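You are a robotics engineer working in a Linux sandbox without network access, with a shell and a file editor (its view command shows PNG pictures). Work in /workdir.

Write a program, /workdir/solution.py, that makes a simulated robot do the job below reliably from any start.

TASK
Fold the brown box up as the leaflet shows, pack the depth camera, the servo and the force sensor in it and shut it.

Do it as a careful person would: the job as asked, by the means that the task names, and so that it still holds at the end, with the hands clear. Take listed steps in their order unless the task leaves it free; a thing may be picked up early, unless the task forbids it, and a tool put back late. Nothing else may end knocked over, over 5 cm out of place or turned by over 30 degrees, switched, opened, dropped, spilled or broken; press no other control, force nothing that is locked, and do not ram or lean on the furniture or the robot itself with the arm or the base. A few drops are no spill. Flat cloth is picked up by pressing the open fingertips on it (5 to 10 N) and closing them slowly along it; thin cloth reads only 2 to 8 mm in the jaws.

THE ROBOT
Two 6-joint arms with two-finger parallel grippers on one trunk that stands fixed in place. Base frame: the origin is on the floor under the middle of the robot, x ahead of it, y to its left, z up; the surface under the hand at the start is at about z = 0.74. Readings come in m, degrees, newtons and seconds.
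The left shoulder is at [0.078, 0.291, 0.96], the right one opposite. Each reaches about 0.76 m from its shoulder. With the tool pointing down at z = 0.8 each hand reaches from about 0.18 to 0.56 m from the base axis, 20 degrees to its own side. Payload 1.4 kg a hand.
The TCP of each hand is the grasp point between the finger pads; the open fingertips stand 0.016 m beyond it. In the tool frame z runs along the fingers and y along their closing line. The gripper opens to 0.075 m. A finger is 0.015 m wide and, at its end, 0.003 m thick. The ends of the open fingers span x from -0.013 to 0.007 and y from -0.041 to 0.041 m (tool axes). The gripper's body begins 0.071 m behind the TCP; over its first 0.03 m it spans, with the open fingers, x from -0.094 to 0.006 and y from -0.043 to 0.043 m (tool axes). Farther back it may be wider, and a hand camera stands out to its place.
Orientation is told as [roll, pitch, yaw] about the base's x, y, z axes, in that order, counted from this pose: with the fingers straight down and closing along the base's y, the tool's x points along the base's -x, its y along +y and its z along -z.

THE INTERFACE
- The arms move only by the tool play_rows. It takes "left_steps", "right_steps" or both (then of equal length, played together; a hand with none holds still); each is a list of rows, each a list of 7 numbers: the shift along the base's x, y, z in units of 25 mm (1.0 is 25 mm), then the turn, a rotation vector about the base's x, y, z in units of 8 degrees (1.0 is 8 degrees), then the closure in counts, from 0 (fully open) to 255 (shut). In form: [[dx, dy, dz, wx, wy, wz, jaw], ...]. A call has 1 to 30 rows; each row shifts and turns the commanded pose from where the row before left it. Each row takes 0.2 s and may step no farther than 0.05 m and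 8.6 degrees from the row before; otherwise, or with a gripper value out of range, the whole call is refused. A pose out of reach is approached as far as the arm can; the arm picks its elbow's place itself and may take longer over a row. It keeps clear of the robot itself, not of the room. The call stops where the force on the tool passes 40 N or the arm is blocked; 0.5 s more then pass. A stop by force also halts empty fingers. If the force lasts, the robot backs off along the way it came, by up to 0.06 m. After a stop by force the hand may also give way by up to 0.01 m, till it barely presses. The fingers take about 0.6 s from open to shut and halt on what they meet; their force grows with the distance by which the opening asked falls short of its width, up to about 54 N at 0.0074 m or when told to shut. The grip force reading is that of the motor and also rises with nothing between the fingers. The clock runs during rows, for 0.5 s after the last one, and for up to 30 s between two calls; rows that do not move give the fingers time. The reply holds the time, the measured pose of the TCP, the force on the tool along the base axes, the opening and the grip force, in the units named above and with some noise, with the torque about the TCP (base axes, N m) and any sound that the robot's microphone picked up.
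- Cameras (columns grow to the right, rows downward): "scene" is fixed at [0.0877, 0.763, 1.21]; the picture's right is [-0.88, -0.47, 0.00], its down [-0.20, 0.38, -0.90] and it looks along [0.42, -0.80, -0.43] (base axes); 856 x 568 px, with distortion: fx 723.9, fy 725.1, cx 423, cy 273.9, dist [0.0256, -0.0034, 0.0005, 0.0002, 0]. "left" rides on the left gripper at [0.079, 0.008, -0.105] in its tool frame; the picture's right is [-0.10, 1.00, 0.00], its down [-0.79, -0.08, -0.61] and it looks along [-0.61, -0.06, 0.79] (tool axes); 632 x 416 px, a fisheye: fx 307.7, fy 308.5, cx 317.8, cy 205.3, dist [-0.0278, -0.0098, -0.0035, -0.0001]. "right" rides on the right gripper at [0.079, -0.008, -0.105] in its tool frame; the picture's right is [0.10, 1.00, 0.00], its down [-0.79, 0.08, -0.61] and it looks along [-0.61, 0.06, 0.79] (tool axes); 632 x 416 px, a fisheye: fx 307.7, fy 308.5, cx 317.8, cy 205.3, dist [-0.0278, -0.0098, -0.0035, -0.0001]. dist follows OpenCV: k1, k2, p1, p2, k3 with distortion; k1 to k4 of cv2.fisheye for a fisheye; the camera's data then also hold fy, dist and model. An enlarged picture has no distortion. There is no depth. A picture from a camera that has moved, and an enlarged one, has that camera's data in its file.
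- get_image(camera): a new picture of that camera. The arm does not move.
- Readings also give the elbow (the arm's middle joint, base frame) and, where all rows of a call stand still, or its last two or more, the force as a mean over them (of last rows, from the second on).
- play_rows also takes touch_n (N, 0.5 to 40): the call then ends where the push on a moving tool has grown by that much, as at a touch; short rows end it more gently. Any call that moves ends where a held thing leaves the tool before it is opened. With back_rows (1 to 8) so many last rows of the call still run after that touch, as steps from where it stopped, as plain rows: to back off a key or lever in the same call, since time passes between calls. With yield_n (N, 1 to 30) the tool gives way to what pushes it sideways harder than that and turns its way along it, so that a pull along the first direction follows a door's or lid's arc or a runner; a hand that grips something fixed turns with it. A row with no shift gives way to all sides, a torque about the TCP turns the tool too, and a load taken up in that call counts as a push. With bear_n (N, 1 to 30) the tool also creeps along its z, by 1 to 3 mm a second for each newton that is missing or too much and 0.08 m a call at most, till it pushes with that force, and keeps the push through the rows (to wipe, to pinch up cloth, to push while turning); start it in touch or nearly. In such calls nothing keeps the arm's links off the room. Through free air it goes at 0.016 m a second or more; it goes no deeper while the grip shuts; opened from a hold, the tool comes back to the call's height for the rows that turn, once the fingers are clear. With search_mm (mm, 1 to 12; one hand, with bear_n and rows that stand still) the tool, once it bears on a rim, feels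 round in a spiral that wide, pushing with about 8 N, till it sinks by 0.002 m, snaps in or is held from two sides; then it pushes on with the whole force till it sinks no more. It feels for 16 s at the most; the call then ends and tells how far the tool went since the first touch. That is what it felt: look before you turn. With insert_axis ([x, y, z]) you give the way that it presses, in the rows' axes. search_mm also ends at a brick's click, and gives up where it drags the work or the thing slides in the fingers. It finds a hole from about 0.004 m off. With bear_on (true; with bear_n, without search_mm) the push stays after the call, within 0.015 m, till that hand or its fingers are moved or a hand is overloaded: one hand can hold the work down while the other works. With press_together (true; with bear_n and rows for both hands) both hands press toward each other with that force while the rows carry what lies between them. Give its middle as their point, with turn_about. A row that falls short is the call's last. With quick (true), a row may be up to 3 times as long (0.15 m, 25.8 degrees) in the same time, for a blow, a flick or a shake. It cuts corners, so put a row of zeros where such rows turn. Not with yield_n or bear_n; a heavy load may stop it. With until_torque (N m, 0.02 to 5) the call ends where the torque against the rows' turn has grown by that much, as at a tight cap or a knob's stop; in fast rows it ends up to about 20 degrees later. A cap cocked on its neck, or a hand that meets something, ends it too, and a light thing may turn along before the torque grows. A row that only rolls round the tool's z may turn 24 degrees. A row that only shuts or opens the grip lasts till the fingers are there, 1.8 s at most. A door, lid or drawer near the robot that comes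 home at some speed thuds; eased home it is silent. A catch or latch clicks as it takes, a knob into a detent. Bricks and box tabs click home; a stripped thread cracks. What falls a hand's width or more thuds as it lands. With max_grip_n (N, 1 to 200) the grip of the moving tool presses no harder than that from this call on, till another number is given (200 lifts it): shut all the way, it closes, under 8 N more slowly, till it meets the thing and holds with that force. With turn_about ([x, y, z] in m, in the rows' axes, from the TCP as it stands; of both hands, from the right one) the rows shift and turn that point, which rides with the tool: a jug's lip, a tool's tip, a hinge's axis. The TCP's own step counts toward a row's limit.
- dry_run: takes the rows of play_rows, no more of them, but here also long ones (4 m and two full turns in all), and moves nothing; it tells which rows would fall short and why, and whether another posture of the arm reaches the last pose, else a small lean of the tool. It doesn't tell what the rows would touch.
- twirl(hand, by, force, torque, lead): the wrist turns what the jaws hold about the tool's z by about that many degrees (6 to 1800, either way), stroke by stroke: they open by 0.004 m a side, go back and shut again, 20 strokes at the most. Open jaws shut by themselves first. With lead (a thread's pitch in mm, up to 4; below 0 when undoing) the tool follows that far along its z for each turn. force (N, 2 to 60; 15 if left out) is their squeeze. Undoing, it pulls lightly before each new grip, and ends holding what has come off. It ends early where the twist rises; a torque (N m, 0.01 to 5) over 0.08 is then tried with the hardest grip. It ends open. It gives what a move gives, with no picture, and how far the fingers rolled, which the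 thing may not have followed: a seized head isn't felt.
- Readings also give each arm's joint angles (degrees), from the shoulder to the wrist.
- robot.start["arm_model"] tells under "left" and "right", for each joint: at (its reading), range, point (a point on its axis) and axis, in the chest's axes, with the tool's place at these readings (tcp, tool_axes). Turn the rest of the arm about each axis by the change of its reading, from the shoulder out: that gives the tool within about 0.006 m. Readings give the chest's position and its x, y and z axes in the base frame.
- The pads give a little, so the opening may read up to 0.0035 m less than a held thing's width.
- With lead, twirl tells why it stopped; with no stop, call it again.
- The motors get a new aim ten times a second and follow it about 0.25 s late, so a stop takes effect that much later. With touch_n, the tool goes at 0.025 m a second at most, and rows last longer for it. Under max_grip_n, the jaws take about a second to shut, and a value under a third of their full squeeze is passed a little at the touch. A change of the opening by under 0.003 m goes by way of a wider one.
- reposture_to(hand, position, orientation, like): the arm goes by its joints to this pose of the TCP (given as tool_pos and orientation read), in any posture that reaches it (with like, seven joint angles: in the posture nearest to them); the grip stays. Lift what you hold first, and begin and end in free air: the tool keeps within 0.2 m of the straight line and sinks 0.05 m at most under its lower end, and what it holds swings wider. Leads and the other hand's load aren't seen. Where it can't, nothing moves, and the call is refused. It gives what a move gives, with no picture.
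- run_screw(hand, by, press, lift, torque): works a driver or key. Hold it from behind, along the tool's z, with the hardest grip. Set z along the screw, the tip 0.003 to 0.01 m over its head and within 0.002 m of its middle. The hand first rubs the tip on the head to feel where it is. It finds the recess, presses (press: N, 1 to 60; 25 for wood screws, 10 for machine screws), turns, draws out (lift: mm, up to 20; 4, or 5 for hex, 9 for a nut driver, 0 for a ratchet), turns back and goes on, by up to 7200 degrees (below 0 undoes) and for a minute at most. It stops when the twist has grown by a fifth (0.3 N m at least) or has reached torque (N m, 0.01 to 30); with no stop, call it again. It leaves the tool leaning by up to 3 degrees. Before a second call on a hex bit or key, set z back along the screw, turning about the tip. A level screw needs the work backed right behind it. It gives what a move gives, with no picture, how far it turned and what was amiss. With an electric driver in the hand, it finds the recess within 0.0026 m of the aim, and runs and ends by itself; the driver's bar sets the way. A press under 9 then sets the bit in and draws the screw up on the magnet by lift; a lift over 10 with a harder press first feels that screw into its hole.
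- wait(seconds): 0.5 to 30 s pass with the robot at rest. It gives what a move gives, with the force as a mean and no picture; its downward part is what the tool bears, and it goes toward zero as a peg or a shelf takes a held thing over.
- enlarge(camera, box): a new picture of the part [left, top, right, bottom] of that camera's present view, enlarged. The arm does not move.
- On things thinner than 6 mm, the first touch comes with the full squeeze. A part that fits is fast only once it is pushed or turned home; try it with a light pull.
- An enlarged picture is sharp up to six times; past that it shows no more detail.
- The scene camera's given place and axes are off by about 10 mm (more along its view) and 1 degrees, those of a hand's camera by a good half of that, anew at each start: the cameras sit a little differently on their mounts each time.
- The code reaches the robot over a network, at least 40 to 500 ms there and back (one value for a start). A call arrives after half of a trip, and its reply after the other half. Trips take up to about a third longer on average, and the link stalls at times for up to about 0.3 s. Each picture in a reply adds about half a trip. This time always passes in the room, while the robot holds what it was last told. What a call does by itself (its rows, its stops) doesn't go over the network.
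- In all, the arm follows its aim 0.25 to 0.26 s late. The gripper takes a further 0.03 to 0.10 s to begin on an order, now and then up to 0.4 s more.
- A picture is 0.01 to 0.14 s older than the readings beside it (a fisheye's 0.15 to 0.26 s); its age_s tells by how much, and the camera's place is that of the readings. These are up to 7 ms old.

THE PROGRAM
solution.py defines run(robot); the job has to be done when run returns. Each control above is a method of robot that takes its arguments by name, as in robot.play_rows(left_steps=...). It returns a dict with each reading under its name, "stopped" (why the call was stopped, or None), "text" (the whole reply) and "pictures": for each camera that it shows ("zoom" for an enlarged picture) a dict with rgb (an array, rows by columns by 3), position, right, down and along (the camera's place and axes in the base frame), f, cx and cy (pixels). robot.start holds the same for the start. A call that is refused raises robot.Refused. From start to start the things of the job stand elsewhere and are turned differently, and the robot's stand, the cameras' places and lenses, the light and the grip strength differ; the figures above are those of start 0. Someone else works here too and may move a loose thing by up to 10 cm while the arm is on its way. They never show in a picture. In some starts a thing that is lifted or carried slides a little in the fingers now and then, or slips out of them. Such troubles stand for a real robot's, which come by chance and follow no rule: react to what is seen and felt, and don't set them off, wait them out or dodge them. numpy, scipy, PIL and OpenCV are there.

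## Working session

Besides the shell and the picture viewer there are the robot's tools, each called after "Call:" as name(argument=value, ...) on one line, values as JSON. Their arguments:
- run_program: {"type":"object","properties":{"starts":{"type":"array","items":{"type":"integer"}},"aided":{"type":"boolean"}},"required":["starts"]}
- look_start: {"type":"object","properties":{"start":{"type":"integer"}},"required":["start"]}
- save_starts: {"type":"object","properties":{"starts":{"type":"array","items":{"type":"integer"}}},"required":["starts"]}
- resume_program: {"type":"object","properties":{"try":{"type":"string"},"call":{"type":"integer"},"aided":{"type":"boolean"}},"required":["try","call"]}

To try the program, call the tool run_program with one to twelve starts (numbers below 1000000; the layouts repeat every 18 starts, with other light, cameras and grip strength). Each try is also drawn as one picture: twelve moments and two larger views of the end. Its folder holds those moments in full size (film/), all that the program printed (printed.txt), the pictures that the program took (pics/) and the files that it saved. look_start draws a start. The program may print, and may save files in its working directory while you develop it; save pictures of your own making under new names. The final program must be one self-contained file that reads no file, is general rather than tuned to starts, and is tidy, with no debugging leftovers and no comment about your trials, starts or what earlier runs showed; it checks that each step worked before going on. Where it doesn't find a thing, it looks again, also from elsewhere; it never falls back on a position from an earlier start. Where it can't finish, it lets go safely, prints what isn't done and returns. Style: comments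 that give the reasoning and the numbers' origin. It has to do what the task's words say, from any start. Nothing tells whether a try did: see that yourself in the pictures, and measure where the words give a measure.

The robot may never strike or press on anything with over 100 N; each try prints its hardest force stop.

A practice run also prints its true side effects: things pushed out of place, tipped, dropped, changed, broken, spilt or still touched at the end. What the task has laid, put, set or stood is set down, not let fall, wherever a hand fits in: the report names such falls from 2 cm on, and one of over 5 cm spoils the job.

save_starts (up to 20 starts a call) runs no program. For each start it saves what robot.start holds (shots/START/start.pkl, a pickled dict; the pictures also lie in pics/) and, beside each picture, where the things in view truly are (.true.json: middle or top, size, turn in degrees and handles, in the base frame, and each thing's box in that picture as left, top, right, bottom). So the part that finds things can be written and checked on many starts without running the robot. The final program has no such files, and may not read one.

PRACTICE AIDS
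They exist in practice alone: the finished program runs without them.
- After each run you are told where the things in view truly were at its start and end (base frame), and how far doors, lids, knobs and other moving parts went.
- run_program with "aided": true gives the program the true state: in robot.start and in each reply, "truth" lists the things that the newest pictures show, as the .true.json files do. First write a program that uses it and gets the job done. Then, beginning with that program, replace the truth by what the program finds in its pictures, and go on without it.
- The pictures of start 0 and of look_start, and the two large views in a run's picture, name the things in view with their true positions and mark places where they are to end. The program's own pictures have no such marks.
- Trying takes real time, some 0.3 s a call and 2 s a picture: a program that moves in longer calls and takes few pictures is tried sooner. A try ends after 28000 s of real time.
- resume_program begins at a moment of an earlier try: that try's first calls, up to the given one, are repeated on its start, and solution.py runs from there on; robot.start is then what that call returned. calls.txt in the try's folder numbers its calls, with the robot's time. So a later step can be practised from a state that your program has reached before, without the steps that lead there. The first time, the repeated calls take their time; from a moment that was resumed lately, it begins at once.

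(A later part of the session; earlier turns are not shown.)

```bash
cd /workdir; cat src/h_carry.py; cat dev.py
```

```text
# ---------------------------------------------------------------- moving the things and the blank
def laid(points, place):
    """2-D points of the flat blank, or of a thing, when it lies at place (x, y, yaw)."""
    return points[:, :2] @ rot(Z * place[2])[:2, :2].T + place[:2]


class Packer(Worker):
    GRIP = 30          # N: ample for things of 0.1 kg, and gentle on them

    def work_place(self, borne):
        """Where the blank is best worked on: straight across the robot, where both arms reach all its
        creases, as far as the leaflet allows, and so that the table bears those of its points (mm) that are pressed on."""
        now = self.tracker.x[Tracker.PLACE]
        ideal = np.array([0.41, -0.07 * np.sign(np.cos(now[2])), np.rint(now[2] / np.pi) * np.pi])
        borne = np.array([*mirrored([(92, -120), (92, 69), (0, 170)]), *borne]) * MM
        foot = self.leaflet[self.leaflet[:, 2] < TABLE + 0.01, :2]

        def cost(off):
            room = norm(laid(RIM_AT, ideal + off)[:, None] - foot).min(initial=1) / MM
            return (((off / [0.03, 0.06, 0.25]) ** 2).sum() + max(0, 30 - room) / 3
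                    + max(0, 12 - self.on_table(laid(borne, ideal + off)).min()) / 3)

        return ideal + min(np.mgrid[-0.05:0.11:17j, -0.14:0.14:15j, -0.8:0.8:21j].reshape(3, -1).T, key=cost)

    def drag_way(self):
        """The blank's places on its way to the work place. It is drawn off the leaflet before it turns."""
        now, part = self.tracker.x[Tracker.PLACE], np.linspace(0, 1, 9)[:, None]
        return now + (self.place - now) * part ** [0.7 if self.place[0] < now[0] else 1.3, 1, 1.2]

    def off_place(self):
        """How far (mm) the box's ends are from where they are to be."""
        ends = np.array([(0, -0.1), (0, 0.2)])
        return norm(laid(ends, self.place) - laid(ends, self.tracker.x[Tracker.PLACE])).max() / MM

    def drag(self):
        """Slides the box to its work place under the fingertips of both hands, which grip the card
        better than the card grips the table. The farther apart they stand, the better they turn it."""
        press, box, ways, places = 15, self.box, {}, self.drag_way()
        turns = np.degrees(places[:, 2] - places[4, 2])
        ahead = (-35, -15, 0) if self.angle('front') > 5 else (-100,) if self.bent('inner') > 3 else (-145, -95)

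        def path(v):
            return np.array([[*laid(np.array([(0, v * MM)]), place)[0], box.t[0][2] + CARD * MM] for place in places])

        for arm, spots in zip(self.roles(), (ahead, (225, 195, 160))):
            def plan(_, v, yaw, lean):
                return [tip_aim(at, turn(Z, by) @ leaning(arm, path(v)[4], yaw, lean), 0) for at, by in zip(path(v), turns)]

            options = [(4 * rank + 0.1 * abs(lean - 15) + 0.02 * abs(yaw), arm, (v, yaw, lean))
                       for rank, v in enumerate(spots) if self.on_table(path(v)).min() > 12
                       for yaw in (0, 45, -45, 90, -90) for lean in (0, 15, 25, 35)]
            ways[arm] = self.choose(plan, options).aims(box)
        self.park(self.roles()[0])
        for arm in self.roles()[::-1]:
            self.travel(arm, ways[arm][0].moved(Z * 0.05))
        self.look(arm)
        if norm(self.box.t[0] - box.t[0]) > 0.015:
            return
        for arm, aims in ways.items():
            arm.pressing = True
            self.bear(arm, aims[0].pushing(-press * Z))
        # The hands are soft sideways: each is told a pull, which grows as long as it lags.
        pulls, starts = {arm: 0.45 * press for arm in ways}, {arm: arm.tip() for arm in ways}
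        for k in np.minimum(range(1, len(places) + 2), len(places) - 1):
            ahead = {arm: unit(aims[k].at - aims[k - 1].at) for arm, aims in ways.items()}
            if not self.play({arm: self.way(arm, [arm.bearing(aims[k].pushing(pulls[arm] * ahead[arm] - press * Z))])
                              for arm, aims in ways.items()}, step=8):
                break
            for arm, aims in ways.items():
                lag = (aims[k].at - aims[0].at - arm.tip() + starts[arm]) @ ahead[arm] / MM + 4
                pulls[arm] = np.clip(pulls[arm] + 0.15 * lag, 0, 0.85 * press)
                arm.keep_up(press)
        self.play({arm: [(arm.q, 0)] + self.way(arm, [Aim(*arm.pose(), 0).moved(Z * 0.06)]) for arm in ways}, step=15)
        for arm in ways:
            arm.pressing = False
            self.look(arm)

    def roles(self):
        """The arm on the side of the front wall, and the one on the side of the lid."""
        return self.arms if self.box.R[0][1, 1] < 0 else self.arms[::-1]

    def in_the_way(self, name, at):
        """Whether a thing at a point would be swept by the blank, or hinder the fingers round it."""
        room = np.array([norm(laid(EDGE_AT, place) - at[:2]).min() for place in self.drag_way()]) / MM - THINGS[name][0][0]
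        return room[-1] < 35 or room[1:].min() < min(15, room[0]) or inside(
            laid(np.array(mirrored([(90, -160), (90, 270)])) * MM, self.place), at[:2])

    def set_aside(self, name):
        """Puts a thing on the nearest free spot that is within easy reach."""
        at = self.things[name]
        others = np.vstack([self.leaflet[:, :2]] + [place[:2] for other, place in self.things.items() if other != name])
        foot, spots = self.arms[int(at[1] < 0)].chain.point[0][:2], []
        for spot in sorted(np.mgrid[0.28:0.55:0.02, -0.5:0.51:0.02].reshape(2, -1).T, key=lambda spot: norm(spot - at[:2])):
            if (len(spots) < 3 and norm(spot - foot) < 0.44 and self.on_table(spot) > 60
                    and norm(others - spot).min(initial=1) > 0.095
                    and not any(self.in_the_way(name, spot + off) for off in ring(15)[::12])):
                spots.append(spot)
        turns = np.radians([0, 40, -40, 80, -80])
        self.carry(name, [(abs(by), lambda box, spot=spot, by=by: np.r_[spot, box.t[0][2], self.things[name][2] + by])
                          for spot in spots for by in turns])

    def pack(self, name):
        """The camera lies along the back wall, the other two side by side before it: that leaves
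        room for the fingers round each, and for the wings and the flap along the walls."""
        box = self.box
        if name == 'depth camera':
            u, v = 0, 33
        else:
            across = {other: box.local(np.r_[place[:2], TABLE])[0] for other, place in self.things.items()}
            mate = ({'servo', 'force sensor'} - {name}).pop()
            u, v = np.copysign(39, -across[mate] if self.packed(mate) else across[name] - across.get(mate, 0)), -13
        turns = np.radians(range(0, 360, 45 if name == 'force sensor' else 180))
        try:
            self.carry(name, [(0, lambda box, by=by: np.r_[box.point('base', [u, v, CARD]), box.state[5] + by]) for by in turns])
        except OutOfReach:
            self.set_aside(name)

    def packed(self, name):
        """Whether a thing was last seen inside the walls, clear of the wings' and the flap's way."""
        return name in self.things and (np.abs(self.box.local(thing_points(name, self.things[name]))[:, :2] - [0, 2]) < [80, 56]).all()

    def see_thing(self, view, name, near):
        """Notes where a view shows a thing, sought within 14 cm of a point."""
        place = Map(self.tracker, [view], near[:2], (0.14, 0.14), 2 * MM).find_thing(name)
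        if place is None:
            self.things.pop(name, None)
            raise Trouble(f'the {name} is not where it was expected')
        self.things[name] = place

    def carry(self, name, goals):
        """Picks a thing up and sets it down at one of goals: (cost, function of the box that gives x, y, z, yaw)."""
        (long, wide), rough = THINGS[name][0], self.things[name]

        def plan(box, yaw, pitch, goal):
            place, to = self.things[name], goal(box)
            own = rough[2] + (place[2] - rough[2] + np.pi / 2) % np.pi - np.pi / 2
            R = facing(rot(Z * own) @ turn(Z, yaw) @ Y, 1, 0, pitch)
            low = (6 + 6 * sind(abs(pitch))) * MM          # the fingertips stay above any card
            take = tip_aim(np.r_[place[:2], box.t[0][2] + low], R, min(OPEN, 2 * wide + 26))
            leave = tip_aim(to[:3] + Z * low, rot(Z * (to[3] - own)) @ R, 2 * wide + 9)
            return [take.slack(OPEN).moved(-R[:, 2] * 0.07), take, leave.moved(Z * 0.055), leave]

        yaws = [(0, yaw) for yaw in range(0, 360, 30)] if long == wide else [
            (0.4 * abs(off), side + off) for side in (0, 180) for off in (0, 15, -15)]
        if name == 'servo':
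            yaws += [(cost + 12, yaw + 90) for cost, yaw in yaws]
        arm = self.arms[int(rough[1] < 0)]
        action = self.choose(plan, [(cost + extra + 0.15 * abs(pitch), arm, (yaw, pitch, goal)) for cost, yaw in yaws
                                    for pitch in (0, 15, 30, 40, 47, -15, -30) for extra, goal in goals], [name])
        self.park(self.other(arm))
        self.travel(arm, action.aims(self.box)[0])
        view = self.view(arm)
        self.see_thing(view, name, rough)
        if norm(self.things[name][:2] - rough[:2]) > 0.025:
            return
        hover, take, over, leave = action.aims(self.box)
        way = self.carry_way(arm, name, take, leave)
        self.settle(arm, hover, 1.5)
        if not self.move(arm, take, step=10, touch_n=15):
            self.move(arm, hover)
            raise Trouble(f'the fingers met something on their way to the {name}')
        self.jaws(arm, 0, max_grip_n=self.GRIP)
        held = 1.2 * wide < arm.gap < 62 and self.play({arm: way}, step=20) and arm.gap > 1.2 * wide
        if held:
            # The box may have been moved meanwhile; if it can't be seen past the thing, it is taken to be where it was.
            self.tracker.loosen()
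            self.tracker.follow(self.view(arm))
            over, leave = action.aims(self.box)[2:]
            self.settle(arm, leave.slack(0).moved(Z * (arm.pose()[0][2] - leave.p[2])), 1.5)
            self.move(arm, leave.slack(0).moved(-Z * 2 * MM), step=10, touch_n=12)
        elif arm.gap > 1.2 * wide:
            self.move(arm, Aim(*arm.pose(), 0).moved(Z * (take.p[2] - arm.pose()[0][2])), step=10, touch_n=12)
        here = Aim(*arm.pose(), min(OPEN, arm.gap + 11))
        self.jaws(arm, here.gap)
        self.play({arm: [(loose_joints(arm, here.moved(Z * up), arm.q), gap)
                         for up, gap in ((0.025, here.gap), (0.05, here.gap), (0.09, OPEN))]}, step=15)
        view = self.view(arm)
        self.tracker.loosen()
        self.tracker.follow(view)
        self.see_thing(view, name, here.p)

    def carry_way(self, arm, name, take, leave):
        """A way for a held thing that stays as low as it can and over the table, in case it
        slips: straight, or round either end of the raised lid."""
        box, points, balls = self.box, self.obstacles([name]), self.other_balls(arm)
        first = arm.joints(take, home_joints(arm, take))
        reach = np.array(THINGS[name][0]) * MM + 0.012
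        own = rot(Z * self.things[name][2])
        whole = np.degrees(rotvec(leave.R @ take.R.T)[2])
        # Beside the lid the hand is narrowest with its jaws closing across the box.
        narrow = np.degrees(box.state[5] - np.arctan2(take.R[1, 1], take.R[0, 1]))
        narrow = (narrow - whole / 2 + 90) % 180 - 90 + whole / 2
        start, end = box.local(take.at)[1], box.local(leave.at)[1]

        def by_way_of(u):
            corners = [np.r_[box.point('base', [u, v, 0])[:2], narrow] for v in (min(start, 200), end) if u]
            corners = [np.r_[take.at[:2], 0], *corners, np.r_[leave.at[:2], whole]]
            stops = [corners[0]] + [stop for a, b in zip(corners, corners[1:])
                                    for stop in np.linspace(a, b, int(norm((b - a) / [0.02, 0.02, 12])) + 2)[1:]]
            q, lifts, aims, cost = first, [], [], 0
            for x, y, by in stops:
                aims.append(tip_aim(np.array([x, y, take.at[2]]), turn(Z, by) @ take.R, leave.gap))
                under = (np.abs((points - aims[-1].at) @ turn(Z, by) @ own)[:, :2] < reach).all(1)
                lift = points[under, 2].max(initial=TABLE + 4 * MM) - TABLE + 0.018
                for lift in np.arange(lift, lift + 0.2, 0.02):
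                    q = loose_joints(arm, aims[-1].moved(Z * lift), q)
                    if self.clearance(arm, q, leave.gap, points, balls) > 3:
                        break
                lifts.append(lift)
                cost += 0.02 + lift + 0.3 * (self.on_table(np.array([x, y])) < 15)
            way = [(first + arm.lead, 0)]
            for k, aim in enumerate(aims):
                way.append((loose_joints(arm, aim.moved(Z * max(lifts[max(0, k - 2):k + 3])), way[-1][0]), 0))
            return cost, way

        ways = []
        for u in (0, 150, -150):
            with suppress(OutOfReach):
                ways.append(by_way_of(u))
        if not ways:
            raise OutOfReach(f'the {name} cannot be carried there')
        return min(ways, key=lambda rated: rated[0])[1]

# ======== development helpers (not part of the final program)
import pickle,zlib,base64,sys,time,traceback
LOG=open('log.txt','w'); TRUTH={}; DEV=dict(clock=0,n=0,job=None)
NAMES={'front wall':'front','wall top':'top','inner wall':'inner','back wall':'back','lid':'lid','lid flap':'flap'}
for _s,_n in ((1,'right'),(-1,'left')):
    for _a,_b in (('side','side'),('front ear','front ear'),('back ear','back ear'),('lid wing','wing')): NAMES[_n+' '+_a]=(_b,_s)
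def _r(x):
    if isinstance(x,(float,np.floating)): return '%g'%round(float(x),1)
    if isinstance(x,(tuple,list,np.ndarray)): return '['+' '.join(_r(y) for y in x)+']'
    return getattr(x,'name',None) or ('f' if callable(x) else str(x))
def log(*a): print('%4d'%DEV['clock'],*[_r(x) for x in a],file=LOG,flush=True)
def tag(n): return n[:2] if isinstance(n,str) else ''.join(w[0] for w in n[0].split())+'+-'[n[1]<0]
def wrap(cls,name):
    def deco(f):
        old=getattr(cls,name); setattr(cls,name,lambda self,*a,**k:f(old,self,*a,**k))
    return deco
def true_angles(): return ' '.join('%s=%.0f'%(tag(n),TRUTH[k]['now']) for k,n in NAMES.items() if k in TRUTH and abs(TRUTH[k]['now']-TRUTH[k].get('was',0))>1.5)
@wrap(Rig,'take')
def _(old,self,reply):
    for t in TRUTH.values(): t['old']=1; t['was']=t.get('now')
    for t in reply.get('truth',[]):
        k=t['name'].replace('brown box ',''); TRUTH[k]=dict(t,old=0,was=TRUTH.get(k,{}).get('now',0))
    if 'clock' not in reply: return reply
    DEV['clock']=reply['clock']; DEV['reply']=reply
    extra=[l[:200] for l in reply.get('text','').split('\n') if l and not l.startswith(('left_','right_','clock','chest','stops so far','stopped in','left joints allow','right joints allow','picture'))]
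    if reply.get('stopped') or (extra and not reply.get('pictures')): log('TEXT',reply.get('stopped'),extra)
    return old(self,reply)
@wrap(Rig,'play')
def _(old,self,ways,*a,**k):
    r=old(self,ways,*a,**k); f=sys._getframe(2)
    while f.f_code.co_name in('move','jaws','<lambda>','_'): f=f.f_back
    log('   .',f.f_code.co_name,*[x for m in ways for x in (m.name[0],self.box.local(m.tip()).round(),m.force.round(),'g',m.gap,round(m.grip))],true_angles()); return r
@wrap(Arm,'resync')
def _(old,self):
    if hasattr(self,'told_p'): log('  resync',self,sys._getframe(2).f_code.co_name,(self.read_p-self.told_p)*1e3,np.degrees(norm(rotvec(self.read_R@self.told_R.T))))
    old(self)
@wrap(Rig,'picture')
def _(old,self,arm):
    reply=self.take(self.robot.get_image(camera=arm.name)); P=reply['pictures'][arm.name]; DEV['n']+=1; P['n']=DEV['n']; return P
@wrap(View,'__init__')
def _(old,self,*a): old(self,*a); self.args=a
@wrap(Tracker,'follow')
def _(old,self,*views):
    view=views[-1]; x,cov=self.x.copy(),self.cov.copy(); ok=old(self,*views); y=self.x if ok else view.last[0]; n=view.args[1]['n']; S=Shape(y[self.BOX])
    pickle.dump(dict(args=view.args,more=[v.args for v in views[:-1]],x=x,cov=cov,truth=TRUTH),open('view%03d.pkl'%n,'wb')); s=''
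    for k,nm in NAMES.items():
        a=S.angle[PANELS[nm].index]; t=TRUTH.get(k); c=self.crease(nm); off=t and not t['old'] and abs(t['now']-a)>3
        if off or np.sqrt(cov[c,c])>.06 or abs(y[c]-x[c])>.04: s+=' %s=%.0f'%(tag(nm),a)+('/%.0f%s'%(t['now'],'?'*t['old']+'!'*bool(off)) if t else '')
    b=TRUTH.get('brown box'); e=np.r_[(y[self.PLACE][:2]-b['centre'][:2])*1e3,(np.degrees(y[self.PLACE][2])-b['yaw']+180)%360-180].round() if b else ''
    log('  look',n,'LR'[view.eye],','.join('%d/%d'%(v.last[2][v.last[3]].sum(),v.last[3].sum()) for v in views)+('' if ok else ' FAIL'),(y[self.PLACE]*[1e3,1e3,57.3]).round(),e,s); return ok
@wrap(Map,'find_thing')
def _(old,self,name):
    p=old(self,name); t=TRUTH.get(name)
    if len(self.views)==1: pickle.dump(dict(args=self.views[0].args,x=DEV['job'].tracker.x,cov=DEV['job'].tracker.cov,truth=TRUTH),open('view%03d.pkl'%self.views[0].args[1]['n'],'wb'))
    log('  thing',DEV['n'],name,'%.2f'%self.score,None if p is None else (p*[1e3,1e3,57.3]).round(),'' if p is None or not t else np.r_[(p[:2]-t['centre'][:2])*1e3,(np.degrees(p[2])-t['yaw']+90)%180-90].round()); return p
@wrap(Worker,'choose')
def _(old,self,plan,*a,**k):
    t=time.process_time(); r=old(self,plan,*a,**k); log('  use',plan.__qualname__.split('.')[1],r.arm,r.settings,self.rated,'%.0fs'%(time.process_time()-t)); return r
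for _n in 'survey drag set_aside pack bite push_ear square_side raise_front crease_top roll_over latch raise_back shut press_again recover'.split():
    @wrap(Job,_n)
    def _(old,self,*a,**k):
        log(old.__name__.upper(),*a); save(self)
        try: return old(self,*a,**k)
        except Exception as e: log('TROUBLE',old.__name__,repr(e),[f.name for f in traceback.extract_tb(e.__traceback__) if f.name not in('_','<lambda>')][1:]); raise
KEEP='casts leaflet edge things place folding clicks'.split()
def save(job):
    T=job.tracker; pickle.dump(dict(stage=DEV['stage'],start=DEV['start'],x=T.x,cov=T.cov,fixed=T.fixed,unhidden={e:np.packbits(m>0,axis=1) for e,m in T.unhidden.items()},job={k:getattr(job,k) for k in KEEP if hasattr(job,k)},truth=TRUTH,arms=[(a.told_gap,a.pressing,a.spots) for a in job.arms],clock=DEV['clock']),open('state_%d.pkl'%DEV['clock'],'wb'))
def experiment(job): pass
def run(robot):
    FIRST='lay_out'
    if STATE:
        D=pickle.loads(zlib.decompress(base64.b64decode(STATE[min(STATE,key=lambda c,t=robot.wait(seconds=.5)['clock']:abs(c+1-t))]))); FIRST=D['stage']; job=Job(robot,D['start']); T=job.tracker
        T.x,T.cov,T.unhidden=D['x'],D['cov'],{e:np.float32(m if m.shape[1]>200 else np.unpackbits(m,axis=1)) for e,m in D['unhidden'].items()}; job.__dict__.update(D['job']); T.fixed=D.get('fixed',LATCHED if job.clicks else {}); TRUTH.update(D['truth'])
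        job.wait(.5)
        for a,d in zip(job.arms,D['arms']): a.told_gap,a.pressing,a.spots=(*d,None)[:3]; a.resync()
        start=D['start']
    else:
        job=Job(robot,robot.start); start=dict(robot.start,pictures={k:{a:b for a,b in P.items() if a!='rgb'} for k,P in robot.start['pictures'].items()})
    DEV['job']=job; names='lay_out sides ears front_wall inner_wall wings back_wall contents lid end'.split()
    try:
        DEV.update(stage=FIRST,start=start)
        if experiment(job): return
        for n in names[names.index(FIRST):]:
            T=job.tracker; log('STAGE',n,float(DEV['clock']))
            DEV.update(stage=n,start=start); save(job)
            if n==LAST: break
            getattr(job,n)()
            if n=='lay_out': log('PLACE',job.place*[1e3,1e3,57.3],'edge',job.edge[0]*100,job.edge[1]*1e3)
        if LAST=='end': job.let_go(); job.park(*job.arms); log('DONE')
    except Exception as e: log('EXC',getattr(job,'undone',''),repr(e),['%s:%d'%(f.name,f.lineno) for f in traceback.extract_tb(e.__traceback__) if f.name not in('_','<lambda>')][-4:])
```

```bash
cd /workdir; cat lq; grep -n "resync" runs/070_start66/log.txt | head -20; grep -n "PUSH_EAR\|SQUARE\|DRAG" runs/070_start57/log.txt | head -20
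```

```text
#!/bin/bash
# lq RUN_startN from to [extra filter]: quiet verbose log
V=1 FROM=$2 TO=$3 ./lg $1 300 ${W:-170} | tail -n +2 | grep -v "travel\|settle\|tour\|thing\|resync\|ease_off${4:+\\|$4}" | sed 's/ g 0[.0-9]* [0-9]*//g; s/   \. //; s/ [0-9/,]\{30,\}//; s/ *$//; s/the force on the tool passed its //; s/(the readings are.*//'
182: 352   resync left play [29.9 7.5 -73.3] 37.7
213: 410   resync left play [140.1 -50.1 -72.3] 26.3
216: 412   resync left play [166.1 -64.6 -83.2] 35.5
30:  41 DRAG
72: 103 DRAG
352: 561 DRAG
377: 598 PUSH_EAR [back ear 1] 153
394: 637 PUSH_EAR [back ear -1] 153
403: 659 PUSH_EAR [front ear 1] 153
426: 707 PUSH_EAR [front ear 1] 156
435: 727 PUSH_EAR [front ear -1] 153
456: 771 SQUARE_SIDE [side 1]
476: 803 SQUARE_SIDE [side -1]
```

```bash
cd /workdir; for s in 54 68 55 61 69 62 65; do echo "== $s"; awk '/SHUT/{c++} c==1' runs/070_start$s/log.txt | grep -A6 "look.*li=.*fl=\|look.*li=6" | head -8 | cut -c1-170; done
```

```text
== 54
2081   look 160 L 102/204 FAIL [416 70 -175] [7 -2 0]  ba=42/36! li=6/-2!
2081   look 160 L 187/207 [417 70 -175] [8 -2 0]  ba=30/36! li=7/-2! fl=54/51? be+=90/87 w+=94/88? be-=87/89 w-=90/93?
2084    . settle l [-2 -67 76] [-4 1 0] g 0 34 
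2086    . settle l [-1 -66 76] [-2 1 1] g 0 34 
2089    . bear l [3 -67 48] [-1 1 5] g 0 33 
2090    . bear l [2 -70 45] [-4 -1 10] g 0 34 
2094    . travel r [4 247 91] [-2 0 2] g 0 26 
2096    . settle r [1 247 91] [-0 0 2] g 0 42 
== 68
2070   look 147 L 128/147 [403 67 -176] [-4 4 1]  li=63/63 fl=61/64! be-=86/90!
2073    . both l [1 -74 94] [-4 0 -1] g 0.2 34 r [-1 46 50] [-0 0 4] g 70.7 1 li=67
2074    . both l [-1 -66 88] [-3 1 1] g 0.2 34 r [-0 44 50] [2 0 3] g 70.7 0 
2076    . both l [-0 -56 85] [-4 3 1] g 0.2 34 r [0 41 52] [-1 -3 2] g 70.6 0 ba=88 fl=75
2077    . both l [0 -52 82] [-2 5 2] g 0.2 34 r [1 40 53] [-4 -6 1] g 71 1 fl=92
2079    . both l [0 -54 65] [-0 3 4] g 0.2 34 r [2 40 43] [-4 -8 4] g 71 1 ba=86 li=80
2081    . both l [-1 -78 62] [5 -1 -3] g 0.2 34 r [1 40 38] [0 -2 6] g 70.9 2 li=82
--
== 55
1993   look 146 L 133/180 [426 70 -174] [-18 -3 -0]  li=63/62
1996    . both l [5 -74 91] [-4 1 2] g 0 29 r [1 47 47] [0 0 4] g 71.7 0 li=68
1997    . both l [2 -65 85] [-1 1 2] g 0 30 r [1 46 46] [-3 -2 2] g 71.6 0 li=70
1999    . both l [3 -58 82] [-0 4 3] g 0 29 r [2 42 46] [5 -1 1] g 71.6 0 ba=89 li=72 fl=67
2000    . both l [4 -52 80] [-3 6 3] g 0 30 r [2 40 48] [-6 -6 0] g 71.9 2 ba=85 li=76 fl=80
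2002    . both l [5 -53 70] [-0 9 16] g 0 30 r [3 40 43] [-5 -8 9] g 71.6 0 li=78 fl=86
2004    . both l [2 -76 79] [2 -1 -2] g 0 29 r [1 44 43] [-2 -0 0] g 71.6 0 fl=64
--
== 61
1935   look 144 L 135/166 [432 91 -173] [-2 3 -0]  li=61/58 fl=43/48!
1938    . both l [-1 -74 100] [-0 0 -2] g 0.1 35 r [-0 45 50] [-1 -0 4] g 71.6 1 li=66
1939    . both l [-0 -69 95] [-3 1 0] g 0.1 34 r [1 43 50] [-1 -1 2] g 71.5 0 
1941    . both l [0 -57 84] [-6 4 2] g 0.1 34 r [0 40 51] [-6 -6 3] g 71.3 1 ba=85 li=72 fl=65
1943    . both l [0 -53 83] [-5 6 2] g 0.1 34 r [1 40 52] [-1 -4 2] g 71.3 2 fl=78
1944    . both l [0 -56 67] [-1 5 7] g 0.1 35 r [2 39 43] [-4 -9 8] g 71.1 1 li=78 fl=84
1946    . both l [-3 -79 63] [2 -0 -1] g 0.1 35 r [1 40 34] [1 1 3] g 71.3 1 li=85 fl=49
--
== 69
2356   look 220 L 140/171 [428 82 184] [2 -5 -1]  li=60/59
2359    . both l [4 -77 96] [4 -0 -1] g 0 34 r [-3 43 50] [-0 0 4] g 71.2 0 li=66
2360    . both l [2 -69 91] [-2 2 2] g 0 33 r [-2 40 49] [-6 -5 2] g 71.1 0 
2361    . both l [3 -59 83] [-1 4 4] g 0 33 r [-1 39 50] [-6 -6 3] g 71.1 1 ba=87 li=70 fl=68
2363    . both l [3 -55 79] [-0 6 3] g 0 34 r [-1 40 50] [6 -4 3] g 71.1 1 ba=85 li=74 fl=78
2364    . both l [3 -57 67] [1 6 11] g 0 33 r [-0 39 43] [0 -8 7] g 71.1 1 li=78 fl=84
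2366    . both l [1 -79 61] [2 -1 -0] g 0 33 r [-1 39 36] [-2 -2 3] g 71.1 1 ba=89 li=81 fl=49
--
== 62
2387   look 170 L 200/235 [433 64 -177] [3 -1 0]  ba=32/34 li=1/-2! fl=62/51? be+=90/86! w+=94/89? be-=92/88! w-=96/96?
2390    . travel l [6 -69 74] [-5 1 1] g 0 46 
2391   look 171 L 205/237 [432 63 -177] [2 -2 -0]  li=1/-2! be+=90/86!
2393    . settle l [-0 -67 76] [-5 0 1] g 0 46 
2396    . settle l [-1 -67 76] [-6 0 1] g 0 46 
2398    . bear l [3 -67 48] [-0 3 4] g 0 46 
2399    . bear l [3 -65 48] [-4 4 7] g 0 46 
--
== 65
2344   look 157 R 66/113 FAIL [415 -77 -1] [6 10 4]  li=67/64 fl=56/62!
2344   look 157 R 111/136 [413 -75 -4] [4 12 1]  ba=96/90! li=60/64! fl=63/62 be+=89/90 w+=86/90! be-=89/90 w-=100/89!
2349    . both r [-1 -75 91] [-5 -1 0] g 0.1 25 l [-0 43 45] [3 -2 1] g 71 1 li=70
2351    . both r [1 -67 86] [0 -0 2] g 0.1 25 l [-1 42 45] [4 -2 1] g 70.9 0 
2353    . both r [0 -57 83] [-2 -3 4] g 0.1 25 l [-1 36 49] [4 -1 0] g 70.9 0 ba=85 li=76 fl=68
2354    . both r [-0 -54 81] [2 -7 3] g 0.1 25 l [-1 38 49] [-4 6 1] g 71 1 fl=80
2356    . both r [-1 -55 74] [-1 -12 19] g 0.1 25 l [-2 37 43] [-3 10 8] g 70.8 1 li=78 fl=84
2358    . both r [2 -77 81] [2 0 -3] g 0.1 25 l [-1 40 45] [2 -1 -0] g 70.9 1 fl=66
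```

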